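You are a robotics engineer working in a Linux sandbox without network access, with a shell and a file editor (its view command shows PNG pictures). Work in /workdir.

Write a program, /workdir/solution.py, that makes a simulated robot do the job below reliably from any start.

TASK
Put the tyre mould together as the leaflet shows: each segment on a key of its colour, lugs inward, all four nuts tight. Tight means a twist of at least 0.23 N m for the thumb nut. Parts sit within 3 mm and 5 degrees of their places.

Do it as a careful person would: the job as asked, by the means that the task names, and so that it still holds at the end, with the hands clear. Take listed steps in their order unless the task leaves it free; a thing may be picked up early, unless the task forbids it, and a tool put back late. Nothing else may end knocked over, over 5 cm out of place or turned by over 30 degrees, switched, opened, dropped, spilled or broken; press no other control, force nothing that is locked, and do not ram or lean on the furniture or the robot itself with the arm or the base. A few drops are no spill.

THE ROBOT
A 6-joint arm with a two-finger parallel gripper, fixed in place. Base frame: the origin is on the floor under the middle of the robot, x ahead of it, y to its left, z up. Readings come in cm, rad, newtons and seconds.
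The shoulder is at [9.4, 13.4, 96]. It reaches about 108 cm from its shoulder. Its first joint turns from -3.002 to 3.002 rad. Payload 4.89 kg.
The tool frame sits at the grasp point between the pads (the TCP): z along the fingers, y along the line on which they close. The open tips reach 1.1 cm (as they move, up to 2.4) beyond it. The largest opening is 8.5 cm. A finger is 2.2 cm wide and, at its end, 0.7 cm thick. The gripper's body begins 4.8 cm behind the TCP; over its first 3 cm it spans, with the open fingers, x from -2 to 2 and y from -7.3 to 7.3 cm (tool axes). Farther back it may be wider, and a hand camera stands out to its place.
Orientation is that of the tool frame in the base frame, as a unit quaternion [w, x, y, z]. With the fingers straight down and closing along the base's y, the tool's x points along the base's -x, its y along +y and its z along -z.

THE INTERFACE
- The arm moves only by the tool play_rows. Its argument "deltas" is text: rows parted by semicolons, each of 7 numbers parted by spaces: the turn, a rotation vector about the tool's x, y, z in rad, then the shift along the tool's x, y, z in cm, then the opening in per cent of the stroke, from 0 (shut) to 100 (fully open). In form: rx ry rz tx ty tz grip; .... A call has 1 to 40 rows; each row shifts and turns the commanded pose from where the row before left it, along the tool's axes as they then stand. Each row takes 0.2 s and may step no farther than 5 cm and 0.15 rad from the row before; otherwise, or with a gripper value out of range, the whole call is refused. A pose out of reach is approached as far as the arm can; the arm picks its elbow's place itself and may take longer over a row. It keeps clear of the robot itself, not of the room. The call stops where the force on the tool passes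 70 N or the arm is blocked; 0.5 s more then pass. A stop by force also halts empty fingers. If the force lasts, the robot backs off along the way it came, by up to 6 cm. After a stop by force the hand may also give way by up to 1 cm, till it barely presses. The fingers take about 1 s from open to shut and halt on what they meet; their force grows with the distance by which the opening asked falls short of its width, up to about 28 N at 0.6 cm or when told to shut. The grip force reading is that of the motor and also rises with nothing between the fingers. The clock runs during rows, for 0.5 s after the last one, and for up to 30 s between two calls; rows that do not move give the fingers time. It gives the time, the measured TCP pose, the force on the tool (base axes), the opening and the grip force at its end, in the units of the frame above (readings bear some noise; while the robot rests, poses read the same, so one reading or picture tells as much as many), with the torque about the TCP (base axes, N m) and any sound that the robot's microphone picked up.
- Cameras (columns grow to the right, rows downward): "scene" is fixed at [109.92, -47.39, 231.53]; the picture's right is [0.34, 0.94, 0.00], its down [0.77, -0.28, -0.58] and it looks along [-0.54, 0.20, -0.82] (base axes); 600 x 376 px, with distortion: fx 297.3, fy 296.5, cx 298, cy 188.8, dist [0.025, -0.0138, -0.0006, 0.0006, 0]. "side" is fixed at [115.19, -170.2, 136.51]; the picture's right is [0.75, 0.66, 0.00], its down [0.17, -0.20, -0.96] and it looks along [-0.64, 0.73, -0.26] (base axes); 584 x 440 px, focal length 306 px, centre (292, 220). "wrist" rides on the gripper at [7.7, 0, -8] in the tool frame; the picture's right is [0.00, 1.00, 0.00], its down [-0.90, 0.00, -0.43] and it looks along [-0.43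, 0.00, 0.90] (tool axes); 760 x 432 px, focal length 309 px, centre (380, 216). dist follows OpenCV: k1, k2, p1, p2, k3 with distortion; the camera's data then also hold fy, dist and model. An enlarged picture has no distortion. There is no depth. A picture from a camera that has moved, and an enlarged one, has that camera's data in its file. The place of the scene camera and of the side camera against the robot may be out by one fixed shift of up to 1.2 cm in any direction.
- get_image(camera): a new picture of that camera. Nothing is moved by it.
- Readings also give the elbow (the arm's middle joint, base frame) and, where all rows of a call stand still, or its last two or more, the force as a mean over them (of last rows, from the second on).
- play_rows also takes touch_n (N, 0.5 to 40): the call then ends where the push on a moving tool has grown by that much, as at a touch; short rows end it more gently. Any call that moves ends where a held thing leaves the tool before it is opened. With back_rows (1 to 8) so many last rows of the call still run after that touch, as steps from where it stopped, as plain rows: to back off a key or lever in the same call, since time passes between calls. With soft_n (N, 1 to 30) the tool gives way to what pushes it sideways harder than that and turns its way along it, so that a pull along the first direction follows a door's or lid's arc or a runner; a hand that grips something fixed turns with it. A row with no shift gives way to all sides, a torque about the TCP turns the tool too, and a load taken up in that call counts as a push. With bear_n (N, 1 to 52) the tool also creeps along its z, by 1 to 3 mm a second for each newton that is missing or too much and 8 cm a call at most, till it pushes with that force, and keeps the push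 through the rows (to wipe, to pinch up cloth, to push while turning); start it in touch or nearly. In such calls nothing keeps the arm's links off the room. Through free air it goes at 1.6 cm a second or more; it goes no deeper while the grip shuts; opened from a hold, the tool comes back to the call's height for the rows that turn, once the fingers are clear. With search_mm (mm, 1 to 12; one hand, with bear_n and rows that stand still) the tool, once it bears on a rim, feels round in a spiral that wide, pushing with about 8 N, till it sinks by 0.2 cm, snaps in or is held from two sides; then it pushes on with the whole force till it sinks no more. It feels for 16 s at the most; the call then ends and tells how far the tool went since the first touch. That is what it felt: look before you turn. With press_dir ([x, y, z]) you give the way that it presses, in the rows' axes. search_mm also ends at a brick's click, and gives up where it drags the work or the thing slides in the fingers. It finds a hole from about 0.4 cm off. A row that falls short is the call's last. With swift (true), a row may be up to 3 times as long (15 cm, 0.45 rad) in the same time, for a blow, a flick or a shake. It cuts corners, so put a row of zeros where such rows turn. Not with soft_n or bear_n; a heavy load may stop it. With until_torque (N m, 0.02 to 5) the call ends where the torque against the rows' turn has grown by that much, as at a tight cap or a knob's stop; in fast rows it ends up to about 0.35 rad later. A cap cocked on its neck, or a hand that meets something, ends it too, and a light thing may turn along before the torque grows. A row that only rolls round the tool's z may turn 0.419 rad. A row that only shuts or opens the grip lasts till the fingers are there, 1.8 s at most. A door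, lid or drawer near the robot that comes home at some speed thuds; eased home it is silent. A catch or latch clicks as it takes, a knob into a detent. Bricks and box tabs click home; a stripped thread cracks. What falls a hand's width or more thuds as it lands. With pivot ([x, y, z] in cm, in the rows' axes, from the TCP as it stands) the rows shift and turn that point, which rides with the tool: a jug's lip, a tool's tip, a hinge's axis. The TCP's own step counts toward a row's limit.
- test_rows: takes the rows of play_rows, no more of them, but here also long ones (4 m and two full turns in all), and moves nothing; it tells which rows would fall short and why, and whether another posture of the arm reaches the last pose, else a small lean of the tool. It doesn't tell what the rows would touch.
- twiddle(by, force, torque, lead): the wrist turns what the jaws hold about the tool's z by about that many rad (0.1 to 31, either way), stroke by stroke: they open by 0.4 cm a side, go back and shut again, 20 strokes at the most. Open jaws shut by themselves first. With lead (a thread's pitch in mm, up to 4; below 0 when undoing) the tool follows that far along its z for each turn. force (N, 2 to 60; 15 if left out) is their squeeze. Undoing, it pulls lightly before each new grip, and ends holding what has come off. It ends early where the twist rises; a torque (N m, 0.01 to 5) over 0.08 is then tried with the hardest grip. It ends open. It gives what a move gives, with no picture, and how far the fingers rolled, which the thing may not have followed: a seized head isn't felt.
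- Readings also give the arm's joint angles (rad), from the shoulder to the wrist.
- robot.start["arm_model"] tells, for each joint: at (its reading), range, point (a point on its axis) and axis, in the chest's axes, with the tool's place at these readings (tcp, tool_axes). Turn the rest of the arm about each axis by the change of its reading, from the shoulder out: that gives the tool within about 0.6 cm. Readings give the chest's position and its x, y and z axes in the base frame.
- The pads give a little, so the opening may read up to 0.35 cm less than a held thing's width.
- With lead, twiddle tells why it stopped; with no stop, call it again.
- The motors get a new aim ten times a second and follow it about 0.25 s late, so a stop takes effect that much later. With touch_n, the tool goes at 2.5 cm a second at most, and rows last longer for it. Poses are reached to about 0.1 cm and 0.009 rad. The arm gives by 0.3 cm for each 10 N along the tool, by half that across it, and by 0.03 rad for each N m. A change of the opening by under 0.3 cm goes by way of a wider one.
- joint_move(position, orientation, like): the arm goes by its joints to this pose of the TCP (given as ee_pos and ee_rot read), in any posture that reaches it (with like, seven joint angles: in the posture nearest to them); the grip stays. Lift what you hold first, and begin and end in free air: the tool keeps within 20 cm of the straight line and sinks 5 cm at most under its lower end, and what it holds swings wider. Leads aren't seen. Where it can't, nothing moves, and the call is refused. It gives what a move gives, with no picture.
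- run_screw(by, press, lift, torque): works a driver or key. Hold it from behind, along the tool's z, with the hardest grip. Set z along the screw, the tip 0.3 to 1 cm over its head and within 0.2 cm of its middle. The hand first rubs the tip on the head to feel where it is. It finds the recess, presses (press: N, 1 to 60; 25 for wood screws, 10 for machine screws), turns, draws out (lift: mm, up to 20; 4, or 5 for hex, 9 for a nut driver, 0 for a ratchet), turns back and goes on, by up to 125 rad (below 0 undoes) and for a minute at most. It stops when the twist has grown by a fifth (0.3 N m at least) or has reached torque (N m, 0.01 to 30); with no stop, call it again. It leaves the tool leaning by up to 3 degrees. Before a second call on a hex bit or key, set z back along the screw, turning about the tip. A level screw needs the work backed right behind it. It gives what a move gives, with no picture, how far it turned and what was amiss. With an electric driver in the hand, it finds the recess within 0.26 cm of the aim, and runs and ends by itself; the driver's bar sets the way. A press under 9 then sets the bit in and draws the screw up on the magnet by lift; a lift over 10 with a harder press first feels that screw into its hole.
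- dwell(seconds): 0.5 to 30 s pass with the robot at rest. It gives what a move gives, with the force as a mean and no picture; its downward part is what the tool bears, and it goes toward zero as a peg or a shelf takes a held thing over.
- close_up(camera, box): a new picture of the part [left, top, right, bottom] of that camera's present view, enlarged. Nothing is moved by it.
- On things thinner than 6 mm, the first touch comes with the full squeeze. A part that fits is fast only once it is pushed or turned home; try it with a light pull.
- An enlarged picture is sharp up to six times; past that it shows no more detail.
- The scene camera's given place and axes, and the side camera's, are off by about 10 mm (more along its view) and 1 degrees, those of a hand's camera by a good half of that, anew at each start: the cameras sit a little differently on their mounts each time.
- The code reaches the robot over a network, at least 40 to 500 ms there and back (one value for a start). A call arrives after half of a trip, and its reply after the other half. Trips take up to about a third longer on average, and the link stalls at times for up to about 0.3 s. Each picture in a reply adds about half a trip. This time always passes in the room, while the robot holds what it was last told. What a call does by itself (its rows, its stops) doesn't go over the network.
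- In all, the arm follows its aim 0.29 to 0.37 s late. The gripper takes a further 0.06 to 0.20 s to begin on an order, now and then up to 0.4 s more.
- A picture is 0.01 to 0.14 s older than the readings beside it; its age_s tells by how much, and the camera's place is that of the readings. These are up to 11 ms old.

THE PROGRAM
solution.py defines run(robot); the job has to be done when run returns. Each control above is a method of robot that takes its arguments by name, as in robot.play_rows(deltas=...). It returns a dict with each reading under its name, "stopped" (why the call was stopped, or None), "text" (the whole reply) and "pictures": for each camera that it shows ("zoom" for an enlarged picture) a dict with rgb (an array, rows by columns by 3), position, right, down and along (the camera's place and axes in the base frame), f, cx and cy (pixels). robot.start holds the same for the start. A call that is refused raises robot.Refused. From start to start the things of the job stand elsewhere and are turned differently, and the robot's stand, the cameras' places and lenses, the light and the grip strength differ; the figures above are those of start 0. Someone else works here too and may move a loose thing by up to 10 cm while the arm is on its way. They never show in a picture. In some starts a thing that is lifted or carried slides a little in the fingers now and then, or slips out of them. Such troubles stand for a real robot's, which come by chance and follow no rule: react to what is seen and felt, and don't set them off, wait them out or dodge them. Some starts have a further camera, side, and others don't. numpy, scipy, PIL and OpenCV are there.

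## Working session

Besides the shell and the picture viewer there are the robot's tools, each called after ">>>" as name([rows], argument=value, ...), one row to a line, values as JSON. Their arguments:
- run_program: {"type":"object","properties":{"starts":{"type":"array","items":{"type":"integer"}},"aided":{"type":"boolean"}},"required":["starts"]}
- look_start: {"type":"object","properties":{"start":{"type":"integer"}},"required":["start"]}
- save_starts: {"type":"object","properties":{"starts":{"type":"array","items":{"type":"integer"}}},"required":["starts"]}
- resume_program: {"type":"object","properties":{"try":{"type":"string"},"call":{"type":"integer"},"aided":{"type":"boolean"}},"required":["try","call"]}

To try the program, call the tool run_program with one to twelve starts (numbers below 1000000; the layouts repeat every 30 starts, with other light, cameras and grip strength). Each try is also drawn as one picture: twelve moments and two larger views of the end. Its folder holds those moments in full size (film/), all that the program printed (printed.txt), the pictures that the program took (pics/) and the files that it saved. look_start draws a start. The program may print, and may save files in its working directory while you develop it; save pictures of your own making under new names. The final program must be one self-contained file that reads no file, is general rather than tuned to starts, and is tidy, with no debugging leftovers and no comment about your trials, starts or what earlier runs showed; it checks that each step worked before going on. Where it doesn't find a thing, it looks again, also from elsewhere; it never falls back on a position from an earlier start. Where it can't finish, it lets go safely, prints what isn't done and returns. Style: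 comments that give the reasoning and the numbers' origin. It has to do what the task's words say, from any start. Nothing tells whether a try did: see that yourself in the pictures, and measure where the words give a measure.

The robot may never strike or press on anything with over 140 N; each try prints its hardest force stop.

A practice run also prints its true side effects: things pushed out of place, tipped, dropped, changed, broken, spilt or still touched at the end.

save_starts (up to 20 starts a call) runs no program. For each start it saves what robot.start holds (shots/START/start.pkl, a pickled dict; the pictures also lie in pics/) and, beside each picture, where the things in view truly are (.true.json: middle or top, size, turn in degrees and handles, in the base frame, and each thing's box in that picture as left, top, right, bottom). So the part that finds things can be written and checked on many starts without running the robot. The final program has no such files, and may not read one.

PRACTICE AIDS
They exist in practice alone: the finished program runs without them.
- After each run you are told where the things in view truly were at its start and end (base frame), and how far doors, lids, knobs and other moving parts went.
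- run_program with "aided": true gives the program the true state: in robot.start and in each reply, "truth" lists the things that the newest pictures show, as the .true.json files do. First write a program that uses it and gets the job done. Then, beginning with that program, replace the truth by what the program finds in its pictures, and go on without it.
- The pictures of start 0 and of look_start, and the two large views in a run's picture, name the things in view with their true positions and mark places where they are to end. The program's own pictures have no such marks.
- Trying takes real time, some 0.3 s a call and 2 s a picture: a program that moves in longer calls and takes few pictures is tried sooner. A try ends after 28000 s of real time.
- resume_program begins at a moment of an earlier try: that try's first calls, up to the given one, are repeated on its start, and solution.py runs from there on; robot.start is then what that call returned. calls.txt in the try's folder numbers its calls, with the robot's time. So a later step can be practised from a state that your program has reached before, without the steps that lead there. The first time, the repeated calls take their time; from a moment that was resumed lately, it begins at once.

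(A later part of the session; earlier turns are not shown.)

```bash
cd /workdir; cat src/i_job.py
```

```text
# ----------------------------------------------------------------------------------------
# Handling parts
# ----------------------------------------------------------------------------------------
STUD_TOP = 7.0  # over the bed
PEG_TOP, PART_TOP = 2.1, 5.2  # over the bench: a board's pegs, and a segment that stands on a board
BLOCKED = 40  # a plan that costs more than this runs into something
RELEASE = 0.7  # how much wider the fingers open to let go
Plan = namedtuple("Plan", "cost thing grasp part opening goal")
NO_PLAN = Plan(np.inf, *[None] * 5)


def cheapest(plans):
    return min(plans, key=lambda plan: plan.cost, default=NO_PLAN)


def way_out(tool):
    """The direction nearest to upward in which the pads slide along what is between them."""
    return unit(Z - tool[2, 1] * tool[:3, 1])


class Hand:
    """Picks parts up, carries them and puts them down."""

    def __init__(self, robot):
        self.robot, self.arm = robot, Arm(robot)
        self.eyes = Eyes(robot, self.arm)
        self.held = None  # the part in the hand, with its pose in the tool's frame
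        self.origin = None  # where it was picked up
        self.failed_grasps = []

    def hand_cost(self, relief, tool, width, opening):
        if tool[2, 2] > -0.3 or not (self.arm.reaches(tool) and self.arm.reaches(shifted(tool, 12 * Z))):
            return np.inf
        posture = self.arm.posture(tool)
        # The wrist's housings have a radius of 6 cm and must pass over the parts.
        if posture.lowest < self.eyes.bench + 13:
            return np.inf
        lean = max(np.arccos(-tool[2, 2].clip(-1, 1)) - np.pi / 4, 0)
        return relief.crowding(apply(tool, hand_points(width, opening))) + 0.15 * abs(posture.last) + 6 * lean

    def pick_options(self, relief, thing, grasp):
        for part in equivalents(thing.solid, thing.T):
            tool = part @ grasp.tool
            failures = sum(norm(tool[:3, 3] - T[:3, 3]) < 1.5 and abs(tool[:3, 1] @ T[:3, 1]) > 0.9
                           and tool[:3, 2] @ T[:3, 2] > 0.98 for T in self.failed_grasps)
            for spare, extra in ((1.5, 0), (0.7, 2.5)):
                opening = min(grasp.width + spare, STROKE)
                cost = grasp.cost + extra + min(7 * failures, 21) + self.hand_cost(relief, tool, grasp.width, opening)
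                yield Plan(cost, thing, grasp, part, opening, None)

    def plan(self, thing, goals, final):
        """The grasp that leaves the hand most room, both where the part lies and at one of the goals."""
        relief, best = self.eyes.relief(without=thing), NO_PLAN
        for grasp in GRASPS[thing.solid]:
            if final and not grasp.final or grasp.cost > best.cost:
                continue
            pick = cheapest(self.pick_options(relief, thing, grasp))
            if pick.cost >= min(best.cost, 2 * BLOCKED):
                continue
            turned_to = self.arm.lean_and_yaw(pick.part @ grasp.tool)[3]
            for goal in goals:
                tool = goal @ grasp.tool
                cost = pick.cost + self.hand_cost(relief, tool, grasp.width, grasp.width + RELEASE)
                if cost < best.cost:
                    cost += 0.15 * abs(self.arm.lean_and_yaw(tool)[3] - turned_to) + 0.03 * norm(goal[:3, 3] - thing.position)
                    best = cheapest([best, pick._replace(cost=cost, goal=goal)])
        return best

    def check(self, stopped):
        if stopped and self.held and "left the tool" in stopped:
            # The hand has gone on for about half a second since the part fell.
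            name, where, self.held = self.held.solid.name, apply(self.arm.pose, self.held.position), None
            back = (self.origin - where) * (1, 1, 0)
            raise Trouble("the %s slipped out" % name, where + unit(back) * min(norm(back), 7))
        if stopped:
            raise Trouble(stopped, self.arm.pose[:3, 3])

    def headroom(self):
        """For each point of the held part, the room to leave under it: it may sag by 1 cm and tip by 0.15 rad."""
        return 2.0 + 0.15 * norm(self.held.cloud)

    def crossing(self, route, unmapped):
        """A route from here, raised until the hand and what it holds pass clear over the map and over a height."""
        points = hand_points(0, np.ceil(max(self.arm.gap, self.arm.reading["finger_gap"])))
        room = np.ones(len(points))
        if self.held:
            points, room = np.vstack([points, self.held.cloud]), np.append(room, self.headroom())
        relief, level = self.eyes.relief(), -np.inf
        for T in [self.arm.aim] + self.arm.path(route, 1.5):
            there = apply(T, points)
            floor = np.maximum(relief.widened[-1][relief.cells(there)], self.eyes.bench + unmapped)
            level = max(level, T[2, 3] + (floor + room - there[:, 2]).max())
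        return [raised(T, level) for T in (self.arm.aim, *route)]

    def carry(self, *goals):
        """Parts go at 15 cm/s: the ring hangs from one side, with little grip to spare for jolts."""
        pace = 0.63 if self.held else 1.0
        self.check(self.arm.move(*goals, step=4.8 * pace, turn=0.145 * pace, eased=bool(self.held)))

    def travel(self, goal):
        """Up, across and down, high enough to miss a part that someone has moved into the way."""
        for route in self.arm.routes(goal):
            goals = self.crossing(route, PART_TOP) + [goal]
            if self.arm.can_follow(goals):
                return self.carry(*goals)
            log("    route not followable", len(route))  #dbg
        raise Trouble("the arm finds no way there")

    def feel_to(self, goal, force):
        """Moves to a pose unless something pushes back. Returns by how much the hand fell short."""
        way = unit(goal[:3, 3] - self.arm.aim[:3, 3])
        stopped = self.arm.move(goal, step=0.5, touch_n=force)
        short = goal[:3, 3] - self.arm.pose[:3, 3]
        log("    feel: short %.2f" % (short @ way), short, "F", self.arm.reading["wrist_force"], "touch" if stopped else "")  #dbg
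        if stopped and "as was asked" not in stopped:
            self.check(stopped)
        return short @ way if stopped else 0.0

    def rise(self, by, way=Z):
        self.carry(shifted(self.arm.aim, by * way))

    def inspect(self, thing):
        """Measures a loose part from close by, and strikes it off if it isn't there."""
        view = self.eyes.look(thing.position, 1.25 * thing.solid.radius + 1)
        T, score = measure([view], thing.solid, thing.T, (0.5, 0.5, 0.05, 0.005, 0.005, 0.2), (0.7, 0.7, 0.3, 0.15, 0.15, 0.3))
        judged = judge([view], thing.solid, T, 0.05)
        log("    inspect: moved", T[:3, 3] - thing.position, "tilt %.1f score %.2f judged %.2f" % (np.degrees(tilt(T)), score, judged))  #dbg
        if score < 0.28 or judged < 0.22:
            self.eyes.loose.remove(thing)
            self.eyes.ghosts.append(thing)
            raise Trouble("the %s is not where it was" % thing.solid.name, thing.position)
        thing.T = T

    def pick_up(self, plan):
        thing, grasp = plan.thing, plan.grasp
        log("  pick: cost %.1f opening %.1f" % (plan.cost, plan.opening), thing.position, "lean %.0f" % np.degrees(np.arccos(-(plan.part @ grasp.tool)[2, 2])), "t", self.arm.reading["t"])  #dbg
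        self.arm.gap = plan.opening
        spin, up = inv(thing.T) @ plan.part, way_out(plan.part @ grasp.tool)
        # From 7 cm back along the fingers the part is in the middle of the picture.
        tool = plan.part @ grasp.tool
        self.failed_grasps.append(tool)
        self.travel(shifted(tool, 4 * Z - 3 * tool[:3, 2]))
        self.inspect(thing)
        tool = thing.T @ spin @ grasp.tool
        self.check(self.arm.settle(shifted(tool, 2.5 * up), up))
        if self.feel_to(tool, 6) > 0.35:
            raise Trouble("the fingers met something", thing.position)
        in_hand = inv(self.arm.pose) @ thing.T @ spin
        gap = self.arm.grip(0)
        log("    grip: gap %.2f for %.2f" % (gap, grasp.width), "F", self.arm.reading["wrist_force"], "in hand", in_hand[:3, 3])  #dbg
        if not -0.5 < gap - grasp.width < 0.3:
            self.arm.grip(plan.opening)
            raise Trouble("the fingers did not close on the %s" % thing.solid.name, thing.position)
        self.eyes.loose.remove(thing)
        self.origin = thing.position
        # Shutting the fingers has drawn the part to the middle between them, and square to the pads.
        ideal = inv(grasp.tool)
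        self.held = Thing(thing.solid, shifted(ideal, (in_hand[:3, 3] - ideal[:3, 3]) * [1, 0, 1]))
        self.check(self.arm.move(shifted(self.arm.aim, 1.5 * Z), step=0.7))
        self.failed_grasps.pop()
        # A part from the front edge is brought in over the bench before it goes any higher.
        inward = 11 - norm((self.eyes.floor - thing.position)[:, :2]).min(initial=11)
        goals = self.crossing([shifted(self.arm.aim, inward * self.eyes.frame[:3, 0])], PEG_TOP)
        if inward > 2 and self.arm.can_follow(goals):
            log("    inward %.1f up %.1f" % (inward, goals[0][2, 3] - self.arm.aim[2, 3]))  #dbg
            self.carry(*goals)

    def check_hold(self):
        """Measures how the part sits in the fingers; it may have slid."""
        solid, tool = self.held.solid, self.arm.pose
        expected = tool @ self.held.T
        view = self.eyes.look(expected[:3, 3], 1.1 * solid.radius + 0.6)
        turn = 0.005 if solid in (LOWER, CORE, BUSH, NUT) else 0.05
        T, score = measure([view], solid, expected, (0.15, 0.1, 0.05, turn, turn, turn), (0.5, 0.2, 0.5, 0.1, 0.2, 0.1), tool[:3, :3])
        change = inv(tool) @ T @ inv(self.held.T)
        log("    hold: moved", (inv(tool) @ T)[:3, 3] - self.held.position, "turned", np.degrees(rotvec(change[:3, :3])), "score %.2f" % score, "gap", self.arm.reading["finger_gap"])  #dbg
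        # A fit far from what was expected may be a chance likeness, so it has to show more of the part's edges.
        far = norm(T[:3, 3] - expected[:3, 3]) > 0.4 or norm(rotvec(change[:3, :3])) > 0.1
        if score < (0.42 if far else 0.22):
            raise Trouble("the %s has slid in the fingers" % solid.name, tool[:3, 3])
        self.held.T = inv(tool) @ T

    def let_go(self):
        self.held = None
        self.arm.grip(self.arm.reading["finger_gap"] + RELEASE)

    def resting_poses(self, thing, rotations):
        return [pose(spot - (thing.solid.cloud @ R[2]).min() * Z, R)
                for spot in self.eyes.free_spots(thing) for R in rotations]

    def put_down(self, goal, doubt=0.0):
        """Sets the held part on the bench by touch; it may hang higher or lower than thought by 'doubt'."""
        solid, tool = self.held.solid, goal @ inv(self.held.T)
        self.travel(shifted(tool, (2.5 + doubt) * Z))
        self.feel_to(shifted(tool, (-0.8 - doubt) * Z), 4)
        thing = Thing(solid, shifted(goal, (self.arm.pose @ self.held.T - goal)[:3, 3] * [1, 1, 0]))
        self.let_go()
        self.eyes.loose.append(thing)
        self.rise(5, way_out(tool))

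    def fit_for_righting(self, thing, goals):
        """Of some poses on its side, those where a hand that leans by 45 degrees gets at a part best."""
        relief = self.eyes.relief(without=thing)
        grasps = [grasp for grasp in GRASPS[thing.solid] if np.isclose(grasp.tool[2, 2], -np.sqrt(0.5))][::3]
        costs = [cheapest(option for grasp in grasps for option in self.pick_options(relief, Thing(thing.solid, T), grasp)).cost
                 for T in goals]
        return [T for T, cost in zip(goals, costs) if cost < min(costs) + 1]

    def set_aside(self, thing):
        """Moves a part to a free spot: upright, or else on its side, from where the next hold can right it."""
        for up in (Z, X, -X):
            goals = self.resting_poses(thing, [rot(angle * Z) @ resting_on(up) for angle in ANY_HEADING[::2]])
            plan = self.plan(thing, goals if up[2] else self.fit_for_righting(thing, goals), False)
            log("  aside:", thing.solid.name, up, "cost %.1f" % plan.cost)  #dbg
            if plan.cost < BLOCKED:
                self.pick_up(plan)
                self.travel(shifted(plan.goal @ plan.grasp.tool, 5 * Z))
                self.check_hold()
                self.put_down(plan.goal)
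                return True
        return False

    def empty(self):
        """Puts down whatever is in the fingers, and takes the hand up out of the way."""
        if self.held and self.arm.reading["finger_gap"] > 0.5:
            thing = Thing(self.held.solid, self.arm.pose @ self.held.T)
            relief = self.eyes.relief()
            width = round(self.arm.reading["finger_gap"], 1)
            goals = self.resting_poses(thing, [rot(angle * Z) @ thing.T[:3, :3] for angle in ANY_HEADING[::3]])
            goal = min(goals, key=lambda T: self.hand_cost(relief, T @ inv(self.held.T), width, width + RELEASE))
            self.put_down(goal, 3.0)
            return goal[:3, 3]
        if self.held:
            self.let_go()
        self.rise(max(self.eyes.bed.position[2] + STUD_TOP + 6 - self.arm.aim[2, 3], 0))
        return None


# ----------------------------------------------------------------------------------------
# The job
# ----------------------------------------------------------------------------------------
def seat(angle, radius, height):
    """A part's place in the bed's frame, whose origin is the middle of its top face."""
    return pose(radius * heading(np.array(angle)) + height * Z, rot(angle * Z))


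# The ring is let go on top of the segments, because a finger is inside it. Its free side begins to fall first, so that
# starts higher, by 0.043 rad, and the held side starts 0.15 cm outward, clear of the segments' chamfer.
RING_RELEASE = pose((0.15, 0, 4.65), rot(0.043 * Y))
# The leaflet's steps: the part, its places, the height at which its underside meets what guides it, and the pose,
# against its place, in which the hand lets go of it: of a nut where the thread begins.
Step = namedtuple("Step", "solid places entry release", defaults=[pose()])
STEPS = (Step(LOWER, [seat(0, 0, 1.1)], 4.0),
         Step(COARSE, [seat(a, 7.55, 2.2) for a in QUARTERS], 0.7),
         Step(FINE, [seat(a + np.pi / 4, 7.55, 2.2) for a in QUARTERS], 4.4),
         Step(CORE, [seat(0, 0, 3.3)], 4.0),
         Step(RING, [seat(0, 0, 1.2)], 4.8, RING_RELEASE),
         Step(BUSH, [seat(a + np.pi / 4, 11.4, 2.2) for a in QUARTERS], STUD_TOP),
         Step(UPPER, [seat(0, 0, 5.7)], STUD_TOP),
         Step(NUT, [seat(a + np.pi / 4, 11.4, 6.0) for a in QUARTERS], STUD_TOP, pose(0.8 * Z)))
# Poses against its place from which a part is looked for: a nut may not be run down yet, and the ring may hang on
# the segments, level, or cocked with one side on the bed.
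GUESSES = {NUT: [pose(), pose(0.6 * Z)],
           RING: [pose(lift * Z) for lift in np.arange(0, 4.5, 0.7)]
           + [pose(11 * angle * Z, rot(angle * axis)) for angle in (0.11, 0.19) for axis in unit(KEYS * (1, 1, 0))]}
PITCH = 1.25  # mm, of the studs' M8 thread
TORQUE = 0.3  # N m: the 0.23 asked for, and a margin for the wrist's reading, which errs by up to 0.05
SEGMENTS = (COARSE, FINE)


class Job(Hand):
    def __init__(self, robot):
        super().__init__(robot)
        # The nuts are run down crosswise from 0.6 cm up, and then all tried again, as one may ease another.
        self.to_tighten = [(STEPS[-1].places[k], lift) for lift in (0.6, 0) for k in (0, 2, 1, 3)]

    def open_places(self, step):
        return [place for place in step.places if not any(
            solid is step.solid and norm(place[:3, 3] - taken[:3, 3]) < 1 for solid, taken in self.eyes.fitted)]

    def open_step(self):
        return next((step for step in STEPS if self.open_places(step)), None)

    def insert(self, step, place):
        """Takes the held part down onto its pin, key or stud. 'place' is where to let go, in the bed's frame."""
        solid = step.solid
        underside = place[2, 3] - solid.middle[2]

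        def tool(lift, outward=0.0):
            return shifted(self.eyes.bed.T @ place @ pose(outward * X), lift * Z) @ inv(self.held.T)

        # A segment comes down 0.35 cm too far out, where its wedge leaves 0.15 cm to each neighbour.
        outward = 0.35 if solid in SEGMENTS else 0.0
        self.travel(tool(STUD_TOP + self.headroom().max() - 1 - underside, outward))
        for attempt in range(6):
            self.check_hold()
            aside = 0.17 * heading(np.array(attempt * np.pi / 2)) * (attempt > 1)
            self.check(self.arm.settle(shifted(tool(step.entry + 0.4 - underside, outward), aside)))
            short = self.feel_to(shifted(tool(-0.2, outward), aside), 8 + 2 * attempt)
            if short < 0.45:
                break
            self.check(self.arm.move(tool(step.entry + 1.3 - underside, outward), step=1.0))
        else:
            raise Trouble("the %s did not go home" % solid.name, self.eyes.bed.position)
        if outward:
            self.rise(0.15)
            self.feel_to(shifted(self.arm.aim, tool(0, -0.1)[:3, 3] - tool(0, outward)[:3, 3]), 6)

    def sighting(self, views, solid, place):
        """The part that the pictures show at or near a place, or None, and whether it sits there as it should."""
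        goal = self.eyes.bed.T @ place
        tight = (0.15, 0.05, 0.03, 0.01, 0.01, 0.01) if solid in SEGMENTS else (0.04, 0.04, 0.2, 0.01, 0.01, 0.01)
        T, score = max((measure(views, solid, goal @ guess, tight, (0.4, 0.4, 0.5, 0.1, 0.1, 0.1), goal[:3, :3])
                        for guess in GUESSES.get(solid, [pose()])), key=lambda pair: pair[1])
        thing, error = Thing(solid, T, judge(views, solid, T, may_hide=True)), inv(goal) @ T
        log("    sighting:", solid.name, "off", error[:3, 3], "turned", np.degrees(rotvec(error[:3, :3])), "score %.2f judged %.2f" % (score, thing.score))  #dbg
        if score < 0.3 or thing.score < 0.2:
            return None, False
        # The task allows 0.3 cm and 5 degrees; a nut stands higher until it is run down.
        angle = tilt(error) if solid.round else norm(rotvec(error[:3, :3]))
        return thing, norm(error[:2, 3]) < 0.3 and error[2, 3] < (1.1 if solid is NUT else 0.3) and angle < 0.08

    def look_at_mould(self):
        views = self.eyes.look_round(self.eyes.bed.position + 2 * Z)
        self.eyes.follow_bed(views)
        return [view.claim(self.eyes.mould) for view in views]

    def upright_hand(self, tip, gap, yaw):
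        """Fingers down with their tips at a point, turned whichever way round suits the wrist better."""
        return min((pose(tip + fingertip(gap) * Z, hand(yaw + turn)) for turn in (0, np.pi)),
                   key=lambda T: abs(self.arm.posture(T).last))

    def between_studs(self, angle, leeway):
        """The nearest heading from the bed's middle that is within 'leeway' of a red key's."""
        off = wrap(angle - azimuth(self.eyes.bed.T[:3, 0]), np.pi / 2)
        return angle - off + np.clip(off, -leeway, leeway)

    def press_ring(self, ring):
        """Presses the ring's high side with the shut fingers, whose flank passes 0.2 cm outside the segments."""
        bed, angle = self.eyes.bed.position, self.between_studs(azimuth(-ring.T[:3, 2]), 0.45)
        tool = self.upright_hand(bed + 10.1 * heading(angle), 0, angle)
        middle, slope = ring.position[2] + 1.2 - bed[2], 9.6 * tilt(ring.T)
        self.arm.grip(0)
        self.travel(shifted(tool, (middle + slope + 4) * Z))
        self.check(self.arm.settle(shifted(tool, (middle + slope + 1.5) * Z)))
        self.feel_to(shifted(tool, max(middle - slope - 0.7, 2.1) * Z), 18)

    def unwedge_ring(self, ring):
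        """Pinches the ring's low side to the segment behind it and lifts both by 2 cm, which lets the high side fall."""
        bed, angle = self.eyes.bed.position, self.between_studs(azimuth(ring.T[:3, 2]), 0.2)
        # From the lugs to the ring's outside is 4.3 cm; the inner finger passes the core and stays over the lower plate.
        tips = max(ring.position[2] - bed[2] - 10 * tilt(ring.T) - 0.4, 1.2)
        tool = self.upright_hand(bed + 8.15 * heading(angle) + tips * Z, 4.3, angle + np.pi / 2)
        self.arm.gap = 5.6
        self.travel(shifted(tool, 5 * Z))
        self.check(self.arm.settle(shifted(tool, 3.5 * Z)))
        if self.feel_to(tool, 6) < 0.5:
            self.arm.grip(0)
            self.check(self.arm.move(shifted(tool, 2 * Z), step=0.2))
            self.feel_to(shifted(tool, -0.3 * Z), 10)
            self.arm.grip(5.2)

    def seat_ring(self, place):
        """The ring slides home by itself unless it cocks. Past 6.5 degrees it wedges, and pressing would only add to that."""
        for _ in range(8):
            self.arm.gap = STROKE
            ring, sits = self.sighting(self.look_at_mould(), RING, place)
            if sits or not ring:
                return sits
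            (self.unwedge_ring if tilt(ring.T) > 0.115 else self.press_ring)(ring)
            self.rise(8)
        return False

    def review(self, step):
        """After a mishap at the bed: which parts are in their places? Until the ring is on, a segment may be knocked off."""
        eyes, views = self.eyes, self.look_at_mould()
        unsure = [(step.solid, place) for place in self.open_places(step)]
        if self.open_places(STEPS[4]):
            unsure = [pair for pair in eyes.fitted if pair[0] in SEGMENTS] + unsure
            eyes.fitted = [pair for pair in eyes.fitted if pair[0] not in SEGMENTS]
        for solid, place in unsure:
            thing, sits = self.sighting(views, solid, place) if eyes.missing(solid) else (None, False)
            if sits or thing and solid is RING and self.seat_ring(place):
                eyes.fitted.append((solid, place))
            elif thing and thing.score > 0.3 and solid is not RING:
                eyes.loose.append(thing)

    def install(self, step, plan):
        solid, place = step.solid, inv(self.eyes.bed.T) @ plan.goal
        self.pick_up(plan)
        self.insert(step, place)
        self.let_go()
        self.rise(7, way_out(self.arm.aim))
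        place = place @ inv(step.release)
        if solid is RING:
            sits = self.seat_ring(place)
        else:
            view = self.eyes.look(apply(self.eyes.bed.T, place[:3, 3]), 1.2 * solid.radius + 1)
            sits = self.sighting([view.claim(self.eyes.mould)], solid, place)[1]
        if not sits:
            raise Trouble("the %s is not in its place" % solid.name, self.eyes.bed.position)
        self.eyes.fitted.append((solid, place))

    def advance(self, step):
        """Fits one part, or else moves a part so that this becomes possible."""
        solid, bed, loose = step.solid, self.eyes.bed.T, self.eyes.loose
        # What has fallen on the bed goes first.
        strays = list(filter(self.eyes.over_bed, loose))
        things = [thing for thing in strays or loose if thing.solid is solid]
        if not things and not strays:
            raise Trouble("no %s was found" % solid.name)
        places = [bed @ place for place in self.open_places(step)]
        goals = [T @ step.release for place in places for T in equivalents(solid, place) if T[2, 2] > 0]
        if solid is UPPER:
            goals = [places[0] @ pose(R=rot(a * Z)) for a in QUARTERS]
        plan = cheapest(self.plan(thing, goals, True) for thing in things)
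        if plan.cost < BLOCKED:
            self.install(step, plan)
            return
        things = things or strays
        gaps = {other: min(norm(other.cloud - thing.position).min() - thing.solid.radius for thing in things)
                for other in loose if other not in things}
        neighbours = sorted((other for other in gaps if gaps[other] < 5), key=gaps.get)
        if not any(map(self.set_aside, things + neighbours)):
            # It may have been mistaken for something else, so it has to be found anew.
            loose.remove(things[0])
            self.eyes.ghosts.append(things[0])
            raise Trouble("the hand finds no way to the %s" % things[0].solid.name, things[0].position)

    def tighten(self, place, lift):
        """Turns a nut until the wrist feels the torque, and sees that it has come down on the plate."""
        tools = [T @ GRASPS[NUT][0].tool for T in equivalents(NUT, self.eyes.bed.T @ shifted(place, lift * Z))]
        tool = min(tools, key=lambda T: abs(self.arm.posture(T).last))
        self.arm.gap = 4.0
        self.travel(shifted(tool, 4 * Z))
        self.check(self.arm.settle(shifted(tool, 2 * Z)))
        stopped = "the fingers met something" if self.feel_to(tool, 6) > 0.35 else None
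        # A call turns it by about 17 rad, or 0.34 cm, so four are more than the thread is long.
        for _ in range(4):
            if not stopped:
                self.arm.reading = self.robot.twiddle(by=31, force=15, torque=TORQUE, lead=PITCH)
                self.arm.aim, stopped = self.arm.pose, self.arm.reading["stopped"]
                log("    twiddle:", {k: v for k, v in self.arm.reading.items() if k not in ("text", "pictures", "truth", "joint angles", "elbow", "chest position", "chest axes")}, "z", self.arm.pose[2, 3] - tool[2, 3])  #dbg
        self.arm.grip(4.0)
        self.rise(7)
        goal = apply(self.eyes.bed.T, place[:3, 3])
        nut, sits = self.sighting([self.eyes.look(goal, 3).claim(self.eyes.mould)], NUT, place)
        if not (sits and nut.position[2] < goal[2] + 0.3 and "rose to the torque" in (stopped or "")):
            self.eyes.fitted = [(solid, T) for solid, T in self.eyes.fitted if solid is not NUT or norm((T - place)[:3, 3]) > 1]
            raise Trouble("a nut did not come tight", goal)

    def recover(self, where):
        """Frees the hand, and finds out where everything is now."""
        spot, step = self.empty(), self.open_step()
        self.arm.gap = STROKE
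        if step and where is not None and norm((where - self.eyes.bed.position)[:2]) < 20:
            self.review(step)
            if self.eyes.complete() and spot is None and norm((where - self.eyes.bed.position)[:2]) < 1:
                return
        self.eyes.search(where if spot is None else spot, self.open_step() and self.open_step().solid)

    def begin(self):
        self.eyes.calibrate(self.eyes.find_bed())
        views = self.eyes.survey()
        self.eyes.map_bench(views)
        self.eyes.search(views=views)

    def work(self):
        """Takes step after step, until all is done, a part stays lost, or eight attempts in a row have brought it no nearer."""
        trouble, best, in_vain = None, 0, 0
        while in_vain < 8 and self.eyes.fruitless < 2 and (self.open_step() or self.to_tighten):
            try:
                if self.eyes.allowed is None:
                    self.begin()
                elif trouble:
                    self.recover(getattr(trouble, "where", None))
                trouble = None
                checkpoint(self)  #dbg
                if self.open_step():
                    log(self.open_step().solid.name)  #dbg
                    self.advance(self.open_step())
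                elif self.to_tighten:
                    self.tighten(*self.to_tighten[0])
                    self.to_tighten.pop(0)
            except (Trouble, self.robot.Refused) as error:
                trouble = error
                print("Trouble:", trouble)
                log("  TROUBLE", trouble, self.arm.pose[:3, 3])  #dbg
                checkpoint(self)  #dbg
            progress = len(self.eyes.fitted) - len(self.to_tighten) + 8
            best, in_vain = max(best, progress), 0 if progress > best else in_vain + 1

    def finish(self):
        """Leaves the hand empty, open and well over the work, and tells how far the job has come."""
        for _ in range(3 if self.eyes.allowed is not None else 0):
            try:
                self.empty()
                self.arm.grip(STROKE)
                self.rise(max(self.eyes.bench + 25 - self.arm.aim[2, 3], 0))
                break
            except (Trouble, self.robot.Refused) as trouble:
                print("Trouble:", trouble)
        undone = ["%d x %s" % (len(self.open_places(step)), step.solid.name) for step in STEPS if self.open_places(step)]
        if undone or self.to_tighten:
            print("Not done:", ", ".join(undone + ["tightening the nuts"]))
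        else:
            print("The mould is together, and all four nuts are tight.")
```

```bash
cd /workdir; cat src/a_geom.py src/b_arm.py src/t_dev.py src/z_run.py
```

```text
from collections import namedtuple
from functools import cached_property, lru_cache
from itertools import combinations

import cv2
import numpy as np
from scipy import ndimage
from scipy.optimize import least_squares
from scipy.spatial import ConvexHull
from scipy.spatial.transform import Rotation

# ----------------------------------------------------------------------------------------
# Geometry. Lengths are cm, angles rad; a pose is a 4 x 4 matrix.
# ----------------------------------------------------------------------------------------
X, Y, Z = np.eye(3)
QUARTERS = np.arange(4) * np.pi / 2
FINGERS_DOWN = np.diag([-1.0, 1.0, -1.0])


def rot(vector):
    return Rotation.from_rotvec(vector).as_matrix()


def rotvec(R):
    return Rotation.from_matrix(R).as_rotvec()


def pose(position=(0, 0, 0), R=np.eye(3)):
    T = np.eye(4)
    T[:3, :3], T[:3, 3] = R, position
    return T


def inv(T):
    return pose(-T[:3, :3].T @ T[:3, 3], T[:3, :3].T)


def apply(T, points):
    return np.asarray(points) @ T[:3, :3].T + T[:3, 3]


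def shifted(T, by):
    return pose(T[:3, 3] + by, T[:3, :3])


def raised(T, level):
    """A pose lifted to at least a level."""
    return shifted(T, max(0, level - T[2, 3]) * Z)


def norm(v):
    return np.linalg.norm(v, axis=-1)


def unit(v):
    return v / np.maximum(norm(v), 1e-9)[..., None]


def heading(angle):
    return np.stack([np.cos(angle), np.sin(angle), 0 * angle], -1)


def azimuth(v):
    return np.arctan2(v[..., 1], v[..., 0])


def wrap(angle, period=2 * np.pi):
    return (angle + period / 2) % period - period / 2


def swing(a, b):
    """Rotation vector of the shortest turn from unit vector a to unit vector b."""
    axis = np.cross(a, b)
    return unit(axis) * np.arctan2(norm(axis), a @ b)


def tilt(T):
    """Angle between a pose's z and the vertical."""
    return np.arccos(np.clip(T[2, 2], -1, 1))


def hand(yaw, pitch=0.0):
    """Tool axes: fingers down, then pitched toward the heading 'yaw', away from the camera."""
    return rot(yaw * Z) @ FINGERS_DOWN @ rot(-pitch * Y)


def fingertip(gap):
    """How far the tips reach past the TCP: they swing on 5.75 cm links, from 1.1 to 2.4 cm."""
    return np.sqrt(5.75 ** 2 - (gap / 2 - 0.55) ** 2) - 3.32


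# ----------------------------------------------------------------------------------------
# The arm
# ----------------------------------------------------------------------------------------
STROKE = 8.5
# Link lengths, from the points in the robot's arm_model.
UPPER_ARM, FOREARM, SIDE_OFFSET, WRIST_LINK, WRIST_TO_TCP = 42.5, 39.2, 13.4, 10.0, 24.2
# Three joint angles, the share of the arm's length in use, the sine of the wrist's bend, and its lowest joint's height.
Posture = namedtuple("Posture", "first second last stretch bend lowest")


class Trouble(Exception):
    """A step did not go as planned; 'where' is the spot that needs another look."""

    def __init__(self, text, where=None):
        super().__init__(text)
        self.where = where


class Arm:
    """Turns poses into rows. Rows are relative to the commanded pose, so that is tracked here."""

    def __init__(self, robot):
        self.robot = robot
        self.reading = robot.start
        self.aim = self.pose
        self.gap = STROKE
        self.base = np.array(robot.start["chest position"]) + robot.start["arm_model"]["point"][0]

    @property
    def pose(self):
        w, x, y, z = self.reading["ee_rot"]
        return pose(self.reading["ee_pos"], Rotation.from_quat([x, y, z, w]).as_matrix())

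    def posture(self, T):
        """How the arm stands with its tool at T, with the elbow up as it starts."""
        z = T[:3, 2]
        wrist = T[:3, 3] - WRIST_TO_TCP * z - self.base
        first = azimuth(wrist) - np.arcsin(min(1.0, SIDE_OFFSET / norm(wrist[:2])))
        across = heading(first + np.pi / 2)
        outward = unit(np.cross(z, across))
        end = wrist - WRIST_LINK * outward - SIDE_OFFSET * across
        cosine = (UPPER_ARM ** 2 + end @ end - FOREARM ** 2) / (2 * UPPER_ARM * norm(end))
        return Posture(first, np.arctan2(end @ heading(first), end[2]) - np.arccos(cosine.clip(-1, 1)),
                       np.arctan2(T[:3, 1] @ outward, -T[:3, 0] @ outward), norm(end) / (UPPER_ARM + FOREARM),
                       norm(np.cross(z, across)), self.base[2] + min(wrist[2], end[2]))

    def reaches(self, T):
        """True if T is inside the last joint's range, with the elbow off the robot's back and the wrist not folded."""
        posture = self.posture(T)
        return abs(posture.last) < 2.85 and posture.second > -0.33 and 0.2 < posture.stretch < 0.99 and posture.bend > 0.55

    def lean_and_yaw(self, T):
        """Splits an orientation so that blending two of them never crosses the last joint's stop."""
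        lean = swing(-Z, T[:3, 2])
        yaw = azimuth(-(rot(-lean) @ T[:3, 0]))
        posture = self.posture(T)
        turns = posture.first - posture.last
        return np.append(lean, turns + wrap(yaw - turns))

    def routes(self, goal):
        """Ways to a pose: straight, or round by a place farther from the robot's body with the fingers down."""
        yaw = (self.lean_and_yaw(self.aim)[3] + self.lean_and_yaw(goal)[3]) / 2
        middle = (self.aim[:3, 3] + goal[:3, 3]) / 2
        outward = (middle - self.base) * (1, 1, 0)
        return [[goal]] + [[pose(middle - outward + radius * unit(outward), hand(yaw)), goal] for radius in (50, 65)]

    def path(self, goals, step=4.8, turn=0.145, eased=False):
        """Poses along straight lines through the goals, at most a step and a turn apart.

        Eased, each line begins and ends at rest, so that nothing is jerked out of the fingers."""
        poses, start = [], self.aim
        for goal in goals:
            a, b = self.lean_and_yaw(start), self.lean_and_yaw(goal)
            angle = norm(b[:3] - a[:3]) + abs(b[3] - a[3])
            rows = max(norm(goal[:3, 3] - start[:3, 3]) / step, angle / turn)
            count = int(max(np.pi / 2 * rows, 4 * np.sqrt(rows)) if eased else rows) + 1
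            shares = np.arange(1, count + 1) / count
            for share in (1 - np.cos(np.pi * shares)) / 2 if eased else shares:
                c = a + share * (b - a)
                poses.append(pose(start[:3, 3] + share * (goal[:3, 3] - start[:3, 3]), rot(c[:3]) @ hand(c[3])))
            start = goal
        return poses

    def rows(self, poses):
        grip = 100 * np.clip(self.gap / STROKE, 0, 1)
        steps = [inv(a) @ b for a, b in zip([self.aim] + poses, poses)]
        return "; ".join(" ".join("%.5f" % v for v in (*rotvec(s[:3, :3]), *s[:3, 3], grip)) for s in steps)

    def can_follow(self, goals):
        """Asks the robot whether it gets through the goals without meeting its own body."""
        poses = self.path(goals)
        every = len(poses) // 40 + 1
        return "fall short" not in self.robot.test_rows(deltas=self.rows(poses[::-every][::-1]))["text"]

    def play(self, poses, **options):
        """Plays one row a pose. Returns why the arm stopped short, or None."""
        for first in range(0, len(poses), 40):
            chunk = [self.aim] + poses[first:first + 40]
            self.reading = self.robot.play_rows(deltas=self.rows(chunk[1:]), **options)
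            self.aim = chunk[-1]
            stopped = self.reading["stopped"] or next((key for key in self.reading if "out of reach" in key), None)
            if stopped:
                self.aim = self.pose if "measured" in stopped or "out of reach" in stopped else self.nearest(chunk)
                return stopped
        return None

    def nearest(self, poses):
        """Where on the rows' line the tool has stopped: that is where the robot leaves its aim."""
        between = [shifted(a @ pose(R=rot(share * rotvec(a[:3, :3].T @ b[:3, :3]))), share * (b[:3, 3] - a[:3, 3]))
                   for a, b in zip(poses, poses[1:]) for share in np.linspace(0, 1, 41)]
        here = self.pose
        return min(between, key=lambda T: norm(T[:3, 3] - here[:3, 3]) + 3 * np.linalg.norm(T[:3, :3] - here[:3, :3]))

    def move(self, *goals, step=4.8, turn=0.145, eased=False, **options):
        """Goes through the goals. Poses are reached to 0.009 rad, so a far larger miss is an error in the tracked aim."""
        stopped = self.play(self.path(goals, step, turn, eased), **options)
        miss = inv(self.aim) @ self.pose
        if not stopped and (norm(miss[:3, 3]) > (2 if "swift" in options else 0.7) or norm(rotvec(miss[:3, :3])) > 0.02):
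            log("    resync", miss[:3, 3], 1000 * rotvec(miss[:3, :3]))  #dbg
            self.aim = self.pose
            return self.play(self.path(goals[-1:], step, turn, eased), **options)
        if not stopped and self.gap > 0:
            self.aim = self.aim @ pose(R=rot(0.1 * rotvec(miss[:3, :3])))
        return stopped

    def settle(self, goal, up=Z):
        """Comes down on a pose in free air, in short steps that each tell how far the aim has drifted.

        The joints stick and slip by about 0.07 cm, so only a share of each miss is believed."""
        for above, share in ((0.9, 0.4), (0.6, 0.5), (0.3, 0.35), (0.0, 0.25)):
            stopped = self.move(shifted(goal, above * up), step=1.0, touch_n=10)
            if stopped:
                return stopped
            self.aim = shifted(self.aim, share * (self.pose - self.aim)[:3, 3])
        return None

    def grip(self, gap):
        self.gap = gap
        self.play([self.aim])
        return self.reading["finger_gap"]


import pickle, time, base64, zlib, sys, traceback
np.set_printoptions(suppress=True, linewidth=200, precision=2)
SOLIDS = {s.name: s for s in (BED, *COUNTS)}
CALLS = [0]; PICS = [0]; LOG = open('log.txt', 'a')
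def log(*a):
    print("#%d" % CALLS[0], *[np.array(x) if isinstance(x, (list, tuple)) else x for x in a], file=LOG, flush=True)
class Counting:
    def __init__(self, r): self.r = r; self.start = r.start; self.Refused = r.Refused; self.limit = time.time() + 7000
    def __getattr__(self, name):
        def call(**k):
            CALLS[0] += 1
            if time.time() > self.limit: raise TimeoutError("dev limit")
            out = getattr(self.r, name)(**k)
            if "sound" in out and out["sound"]: log("    SOUND", out["sound"])
            if name in ("close_up", "get_image"): PICS[0] += 1
            return out
        return call
def checkpoint(job):
    e = job.eyes
    if e.allowed is None: return
    pickle.dump(dict(floor=e.floor[::7], to_tighten=job.to_tighten, rounds=e.rounds, held=job.held and (job.held.solid.name, job.held.T), origin=job.origin, calls=CALLS[0], mount=e.mount, grey=e.grey, bed=e.bed.T, frame=e.frame, free=np.packbits(e.free), allowed=np.packbits(e.allowed), centre=e.ground.centre,
                     heights=zlib.compress(e.ground.heights.tobytes()), aim=job.arm.aim, gap=job.arm.gap, base=job.arm.base,
                     reading={k: v for k, v in job.arm.reading.items() if k not in ("pictures", "truth")},
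                     loose=[(t.solid.name, t.T, t.score) for t in e.loose], fitted=[(s.name, T) for s, T in e.fitted],
                     ghosts=[(t.solid.name, t.T) for t in e.ghosts], failed=job.failed_grasps),
                open("state%d.pkl" % CALLS[0], "wb"))
def restore(robot, s):
    robot.start = dict(robot.start, **s["reading"]); robot.start["arm_model"] = {"point": [np.zeros(3)]}; robot.start["chest position"] = s["base"]
    job = Job(robot); e = job.eyes; CALLS[0] = s["calls"]
    e.mount, e.grey, e.bed, e.frame = s["mount"], s["grey"], Thing(BED, s["bed"]), s["frame"]
    across, along = np.mgrid[-36:39:CELL, -69:72:CELL]
    e.cells = apply(e.frame, np.dstack([across, along, 0 * along]))
    e.free = np.unpackbits(s["free"])[:across.size].reshape(across.shape) > 0
    e.allowed = np.unpackbits(s.get("allowed", s["free"]))[:across.size].reshape(across.shape) > 0
    e.floor = s.get("floor", e.cells[:48].reshape(-1, 3))
    e.ground = Relief(s["centre"], np.frombuffer(zlib.decompress(s["heights"]), np.float32).reshape(Relief.SIZE, -1).copy())
    e.loose = [Thing(SOLIDS[n], T, sc) for n, T, sc in s["loose"]]; e.fitted = [(SOLIDS[n], T) for n, T in s["fitted"]]
    job.arm.aim, job.arm.gap = s["aim"], s["gap"]; job.failed_grasps = s.get("failed", []); e.ghosts = [Thing(SOLIDS[n], T) for n, T in s.get("ghosts", [])]
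    job.to_tighten = s.get("to_tighten", job.to_tighten); e.rounds = s.get("rounds", 0); job.origin = s.get("origin")
    job.held = s.get("held") and Thing(SOLIDS[s["held"][0]], s["held"][1])
    return job
def run(robot):
    t0 = time.time(); robot = Counting(robot)
    job = restore(robot, pickle.loads(base64.b64decode(STATE))) if STATE else Job(robot)
    try:
        exec(SCRIPT, dict(globals(), job=job, robot=robot)) if SCRIPT else (job.work(), job.finish())
    except Exception:
        print(traceback.format_exc())
    import resource; print("real %.0f cpu %.0f robot %.0f MB %.0f" % (time.time() - t0, time.process_time(), job.arm.reading["t"], resource.getrusage(0).ru_maxrss / 1024))


def run(robot):
    job = Job(robot)
    job.work()
    job.finish()
```

```bash
cd /workdir; cat src/g_grasp.py src/d_parts.py; cat my/s_x.py; cat my/sum.py my/tw.py
```

```text
# ----------------------------------------------------------------------------------------
# Choosing grasps
# ----------------------------------------------------------------------------------------
@lru_cache(None)
def hand_points(width, opening):
    """Points (tool frame) round all that the hand sweeps while it shuts from 'opening' to 'width'."""
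    def box(xs, ys, z):
        return np.array([(x, side * y, z) for x in xs for y in ys for side in (-1, 1)])

    points = []
    for up in np.append(np.arange(0, 2.2, 0.35), np.arange(2.6, 9.5, 0.6)):
        half_width, outer = finger_size(up, opening)
        inner = width / 2 + 0.15 if up < 6 else 0
        ys = np.linspace(inner, opening / 2 + outer, 7)
        points.append(box(np.linspace(-half_width, half_width, 7 if up == 0 else 3), ys, fingertip(width) - up))
    circle = heading(np.linspace(0, 2 * np.pi, 30))
    points += [4.6 * circle - back * Z for back in np.arange(8, 24, 1.5)]
    # The camera, with 1 cm to spare because its real place differs from the stated one.
    points += [CAMERA[:3, 3] + 2.6 * (np.cos(a) * circle + np.sin(a) * Z) for a in np.linspace(-1.2, 1.5, 7)]
    return np.vstack(points)


class Grasp:
    """A hold on a part: the pads close along 'across' on a point, with the tips 'depth' past it."""

    def __init__(self, point, along, across, width, depth, cost=0.0, final=True):
        R = np.stack([np.cross(across, along), across, along], 1)
        self.tool = pose(point + (depth - fingertip(width)) * along, R)
        self.width, self.cost, self.final = width, cost, final


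def grasps_from_above(radius, angles, height, width, leans=(0, -0.15, 0.15, -0.3, 0.3)):
    """Holds with the tips down to 'height' and the pads closing along a radius of the part's axis."""
    return [Grasp(radius * heading(angle) + (height + 1.1 * abs(np.tan(lean))) * Z,
                  rot(lean * heading(angle)) @ -Z, side * heading(angle), width, 0, 6 * abs(lean) + 3 * abs(angle))
            for angle in np.array(angles, float) for lean in leans for side in (-1, 1)]


def slanted_grasps(point, width, exact, slants=(25, 35, 45, 55, 65, 80, 90, 100)):
    """Holds that slant between a part's axis and its side, to take it lying and set it down upright.

    Those from the side or beyond only serve to get it out of a corner."""
    return [Grasp(np.array(point, float), rot(way * np.radians(slant) * Y) @ -Z, side * Y, width, depth, 3 - depth,
                  exact and slant < 70)
            for slant in slants for way in (-1, 1) for side in (-1, 1) for depth in (-0.1, 0.25, 0.7)]


def segment_grasps():
    holds = []
    for height, cost in ((2.1, 0), (2.5, 1.5), (2.9, 5)):
        for grasp in grasps_from_above(7.35, (0, -0.1, 0.1, -0.17, 0.17), height, 2.9):
            grasp.tool, grasp.cost = shifted(grasp.tool, -FINE.middle), grasp.cost + cost
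            holds.append(grasp)
    # A lying segment has one curved face on the bench; it is held by its outer corners.
    return holds + slanted_grasps((0.6, 0, 0), 6.7, False)


GRASPS = {LOWER: grasps_from_above(0, [0], -0.1, 4.8),
          UPPER: grasps_from_above(0, np.arange(12) * np.pi / 12, -0.45, 4.0),
          CORE: grasps_from_above(0, [0], -0.5, 5.4) + slanted_grasps((0, 0, 0), 5.4, False),
          RING: grasps_from_above(9.44, [0], -0.9, 1.2, [0]),
          COARSE: segment_grasps(),
          FINE: segment_grasps(),
          BUSH: grasps_from_above(0, [0], 0.5, 1.8) + slanted_grasps((0, 0, 0.8), 1.8, True),
          NUT: grasps_from_above(0, [0], -0.2, 2.8, [0]) + slanted_grasps((0, 0, 0.4), 2.8, True)
          + slanted_grasps((0, 0, 0.4), 2.8, False, (115, 125, 135, 145))}


def equivalents(solid, T, count=24):
    """The poses that a part's symmetry makes the same as T."""
    if not solid.round:
        return [T]
    flips = [np.eye(3), rot(np.pi * X)] if solid in (BUSH, CORE) else [np.eye(3)]
    # Counting turns from the horizontal makes sure that a lying part gets a level grip.
    level = azimuth(T[2, :2]) if np.sin(tilt(T)) > 0.05 else 0.0
    return [T @ pose(R=rot((level + angle) * Z) @ flip) for angle in np.arange(count) * 2 * np.pi / count for flip in flips]


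class Relief:
    """Heights of everything on the bench, seen from above: the hand comes down on it from there."""
    STEP, SIZE = 0.15, 1000
    # What it costs to come within 0, 0.15, 0.45, 0.9 and 1.8 cm of something.
    MARGINS = ((0, 40), (1, 8), (3, 3), (6, 1), (12, 0.3))

    def __init__(self, centre, heights):
        self.corner, self.heights = centre[:2] - self.STEP * self.SIZE / 2, heights
        self.centre = centre

    def cells(self, points):
        index = np.clip(((points[..., :2] - self.corner) / self.STEP + 0.5).astype(int), 0, self.SIZE - 1)
        return index[..., 1], index[..., 0]

    def with_things(self, things):
        heights = self.heights.copy()
        for thing in things:
            points = apply(thing.T, thing.solid.shell)
            np.maximum.at(heights, self.cells(points), points[:, 2].astype(np.float32))
        return Relief(self.centre, cv2.morphologyEx(heights, cv2.MORPH_CLOSE, np.ones((3, 3))))

    @cached_property
    def widened(self):
        return [cv2.dilate(self.heights, cv2.getStructuringElement(cv2.MORPH_ELLIPSE, (2 * margin + 1,) * 2))
                for margin, _ in self.MARGINS]

    def under(self, points, margin=0):
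        """The points put on the relief; 'margin' picks one of the MARGINS."""
        return points * (1, 1, 0) + self.widened[margin][self.cells(points)][..., None] * Z

    def resting(self, cloud, spots):
        """Where a cloud's origin comes to rest when it is let down over each spot."""
        return spots * (1, 1, 0) + (self.heights[self.cells(spots[:, None] + cloud)] - cloud[:, 2]).max(1)[:, None] * Z

    def crowding(self, points):
        """A cost that grows as points come near anything; over 40 they run into it."""
        cells = self.cells(points)
        depths = [(heights[cells] - points[:, 2]).max() + 0.1 for heights in self.widened]
        return sum(cost * np.clip(depth / 0.3, 0, 1) for depth, (_, cost) in zip(depths, self.MARGINS)) + 5 * max(depths[0], 0)


def turned(name, profile, colour, spacing):
    part = Solid(name, spacing)
    part.lathe(profile, colour)
    part.round = True
    return part.finish((0, 0, max(z for _, z in profile) / 2))


def make_segment(name, colour, lugs, lug_swing, crest, root):
    part = Solid(name, 0.3)
    span = np.radians(22.3)
    part.lathe([(6.5, 0), (8.8, 0), (8.8, 4.1), (8.5, 4.4), (6.5, 4.4)], GREY, span=span)
    for middle in lugs:
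        for end in (0.8, 3.85):
            corners = [r * heading(np.radians(middle + lean + side * width / 2)) + z * Z
                       for r, width in ((6.0, crest), (6.55, root))
                       for z, lean in ((end, lug_swing), (2.3, -lug_swing)) for side in (-1, 1)]
            part.block(corners, GREY)
    label = np.array([(x, y, 4.41) for x, y in ((6.8, -0.7), (8.3, -0.7), (8.3, 0.7), (6.8, 0.7), (6.8, -0.7))])
    part.line(label, Z)
    part.skin_rows = [rows[(rows[:, 2] < 4.39) | (np.abs(rows[:, 1]) > 0.8)] for rows in part.skin_rows]
    part.add_skin(np.array([(x, y, 4.41) for x in (7.15, 7.55, 7.95) for y in (-0.35, 0, 0.35)]), Z, colour)
    for x, normal in ((6.49, -X), (8.79, X)):
        part.line(np.array([(x, -0.43, 0), (x, -0.43, 0.55), (x, 0.43, 0.55), (x, 0.43, 0)]), normal)
    return part.finish((7.55, 0, 2.2))


def make_bed():
    part = Solid("bed", 0.5)
    part.block([(x * half, y * half, z) for x in (-1, 1) for y in (-1, 1)
                for half, z in ((11, -1.8), (11, -0.1), (10.9, 0))], GREY)
    part.lathe([(0, 0), (0.8, 0), (0.8, 3.8), (0.6, 4.0), (0, 4.0)], GREY)
    key = np.array([(x, s * y, z) for x in (6.55, 8.8) for s in (-1, 1) for y, z in ((0.4, 0), (0.4, 0.35), (0.25, 0.5))])
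    for k in range(8):
        part.block(key @ rot(k * np.pi / 4 * Z).T, (RED, BLUE)[k % 2])
    for stud in STUDS:
        part.lathe([(0, 0), (0.4, 0), (0.4, 6.9), (0.3, 7.0), (0, 7.0)], GREY, at=stud)
    return part.finish((0, 0, 0))


def make_upper_plate():
    part = Solid("upper plate", 0.5)
    part.lathe([(0, 0), (8.4, 0), (8.4, 0.6), (2.0, 0.6), (2.0, 2.5), (1.9, 2.6), (0, 2.6)], GREY)
    circle = heading(np.linspace(0, 2 * np.pi, 25))
    for radius in (5.92, 6.4):
        part.line(radius * heading(np.linspace(0, 2 * np.pi, 61)) + 0.6 * Z, Z)
    for stud in STUDS:
        rim = np.vstack([stud + 1.2 * circle, 0.6 * stud + 1.2 * circle])
        part.block(np.vstack([rim, rim + 0.6 * Z]), GREY)
        part.line(stud + 0.48 * circle + 0.6 * Z, Z)
    return part.finish((0, 0, 1.3))


STUDS = 11.4 * heading((np.arange(4) + 0.5) * np.pi / 2)
BED, UPPER = make_bed(), make_upper_plate()
COARSE = make_segment("coarse segment", RED, (-11, 11), 4.5, 5.5, 9.3)
FINE = make_segment("fine segment", BLUE, (-14.8, 0, 14.8), 3.3, 3.7, 5.8)
LOWER = turned("lower plate", [(0.8, 0), (6.47, 0), (6.4, 0.65), (2.42, 0.75), (2.33, 2.2), (0.8, 2.2)], GREY, 0.3)
CORE = turned("bead core", [(0.98, 0), (2.5, 0), (2.7, 0.2), (2.7, 2.0), (2.5, 2.2), (0.98, 2.2), (0.83, 2.05),
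                            (0.83, 0.15)], BRASS, 0.25)
RING = turned("closing ring", [(9.13, 0), (10.03, 0), (10.03, 2.4), (9.13, 2.4), (8.85, 2.0), (8.85, 0.4)], BLACK, 0.6)
BUSH = turned("bush", [(0.53, 0), (0.9, 0), (0.9, 4.4), (0.53, 4.4), (0.44, 4.3), (0.44, 0.1)], COPPER, 0.17)
NUT = turned("thumb nut", [(0.4, 0), (0.85, 0), (0.85, 0.8), (1.3, 0.8), (1.36, 0.86), (1.36, 1.94), (1.3, 2.0),
                           (0.4, 2.0)], GREY, 0.17)
arm = job.arm; arm.reading = robot.r.start; arm.aim = arm.pose; bed = job.eyes.bed.T
def nut():
    t = robot.get_image(camera="wrist").get("truth"); n = [x for x in t if "nut" in x["name"] and norm(np.array(x["centre"][:2]) - arm.pose[:2, 3]) < 1]
    return n and (n[0]["yaw"], n[0]["centre"][2])
def roll(step, n, limit=None):
    y0 = arm.reading["joint angles"][-1]; poses = [arm.aim @ pose(R=rot(step * (k + 1) * Z)) for k in range(n)]
    s = arm.play(poses, **({"until_torque": limit} if limit else {})); r = arm.reading
    print("roll %.2f x %d limit %s: went %.2f" % (step, n, limit, r["joint angles"][-1] - y0), "T %.2f" % r["ft_torque"][2], "gap", r["finger_gap"], "nut", nut(), (s or "")[:70])
arm.gap = 4.2; print(nut())
roll(-0.1, 30, 0.03); roll(-0.03, 30, 0.02)
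arm.grip(0); roll(-0.05, 20); roll(-0.05, 10)
for limit in (0.05, 0.1, 0.15, 0.2, 0.24, 0.27, 0.3, 0.33):
    arm.grip(3.6); arm.grip(0); roll(0.03, 25, limit)
arm.grip(3.6); print(nut()); robot.dwell(seconds=5); print(nut())
import re,sys,glob,collections
import numpy as np
runs=sorted(sum([glob.glob(f'/workdir/runs/{a}*') for a in sys.argv[1:]],[]))
stat=collections.defaultdict(list)
for r in runs:
    name='?'; print('==',r.split('/')[-1]); L=open(r+'/log.txt').read().splitlines(); looks=0
    for l in L:
        g=re.match(r'#\d+ (\w.*)$',l)
        if g: name=g[1]; continue
        num=lambda k:float(re.search(k+r' (-?[\d.]+)',l)[1]); flag=False
        if 'look at' in l: looks+=1
        if 'inspect:' in l: stat[name,'inspect'].append(num('judged')); flag=num('judged')<.33
        if 'hold:' in l:
            stat[name,'hold'].append(num('score')); v=[np.abs(np.array(x.split(),float)).max() for x in re.findall(r'\[(.*?)\]',l)]; flag=num('score')<.3 or v[0]>.35 or v[1]>4
        if 'sighting:' in l:
            stat[name,'sight'].append(num('judged')); v=[np.array(x.split(),float) for x in re.findall(r'\[(.*?)\]',l)]; flag=num('judged')<.3 or np.abs(v[0][:2]).max()>.17 or abs(v[0][2])>(1 if 'nut' in l else .2) or np.abs(v[1][:2]).max()>2.5
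        if 'feel:' in l: flag=num('short')>.44
        if 'pick:' in l: flag=num('cost')>9 or ('lean nan' not in l and num('lean')>20)
        if '  found' in l: flag='thorough' in l or num('score')<.42
        if any(k in l for k in('TROUBLE','aside','SOUND','gone','resync','route not','twiddle')): flag=True
        if flag: print(name[:6],re.sub(' +',' ',l)[:170])
    print('looks',looks,'unfollowable',sum('view not' in l for l in L))
for k in sorted(stat): print(k[0][:6],k[1],'%d: %.2f-%.2f'%(len(stat[k]),min(stat[k]),max(stat[k])),end=' | ')
import re,sys,glob
for r in sorted(sum([glob.glob(f'/workdir/runs/{a}*') for a in sys.argv[1:]],[])):
    print('==',r.split('/')[-1]); on=False
    for l in open(r+'/log.txt'):
        if 'twiddle:' in l:
            on=True; n=l.split()[0]; d=eval(l[l.index('{'):l.rindex('}')+1])
            print(n,'t',d['t'],d['ee_pos'],'rolled %.1f'%d['fingers rolled'],'strokes',d['strokes'],(d['stopped'] or '')[:90],{k:v for k,v in d.items() if k not in('stopped','t','ee_pos','ee_rot','wrist_force','mean force','ft_torque','finger_gap','gripper_force','fingers rolled','strokes')} or '')
        elif on and ('sighting' in l or 'TROUBLE' in l or ('feel' in l and 'touch' in l)): print('     ',re.sub(' +',' ',l.strip())[:130])
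```

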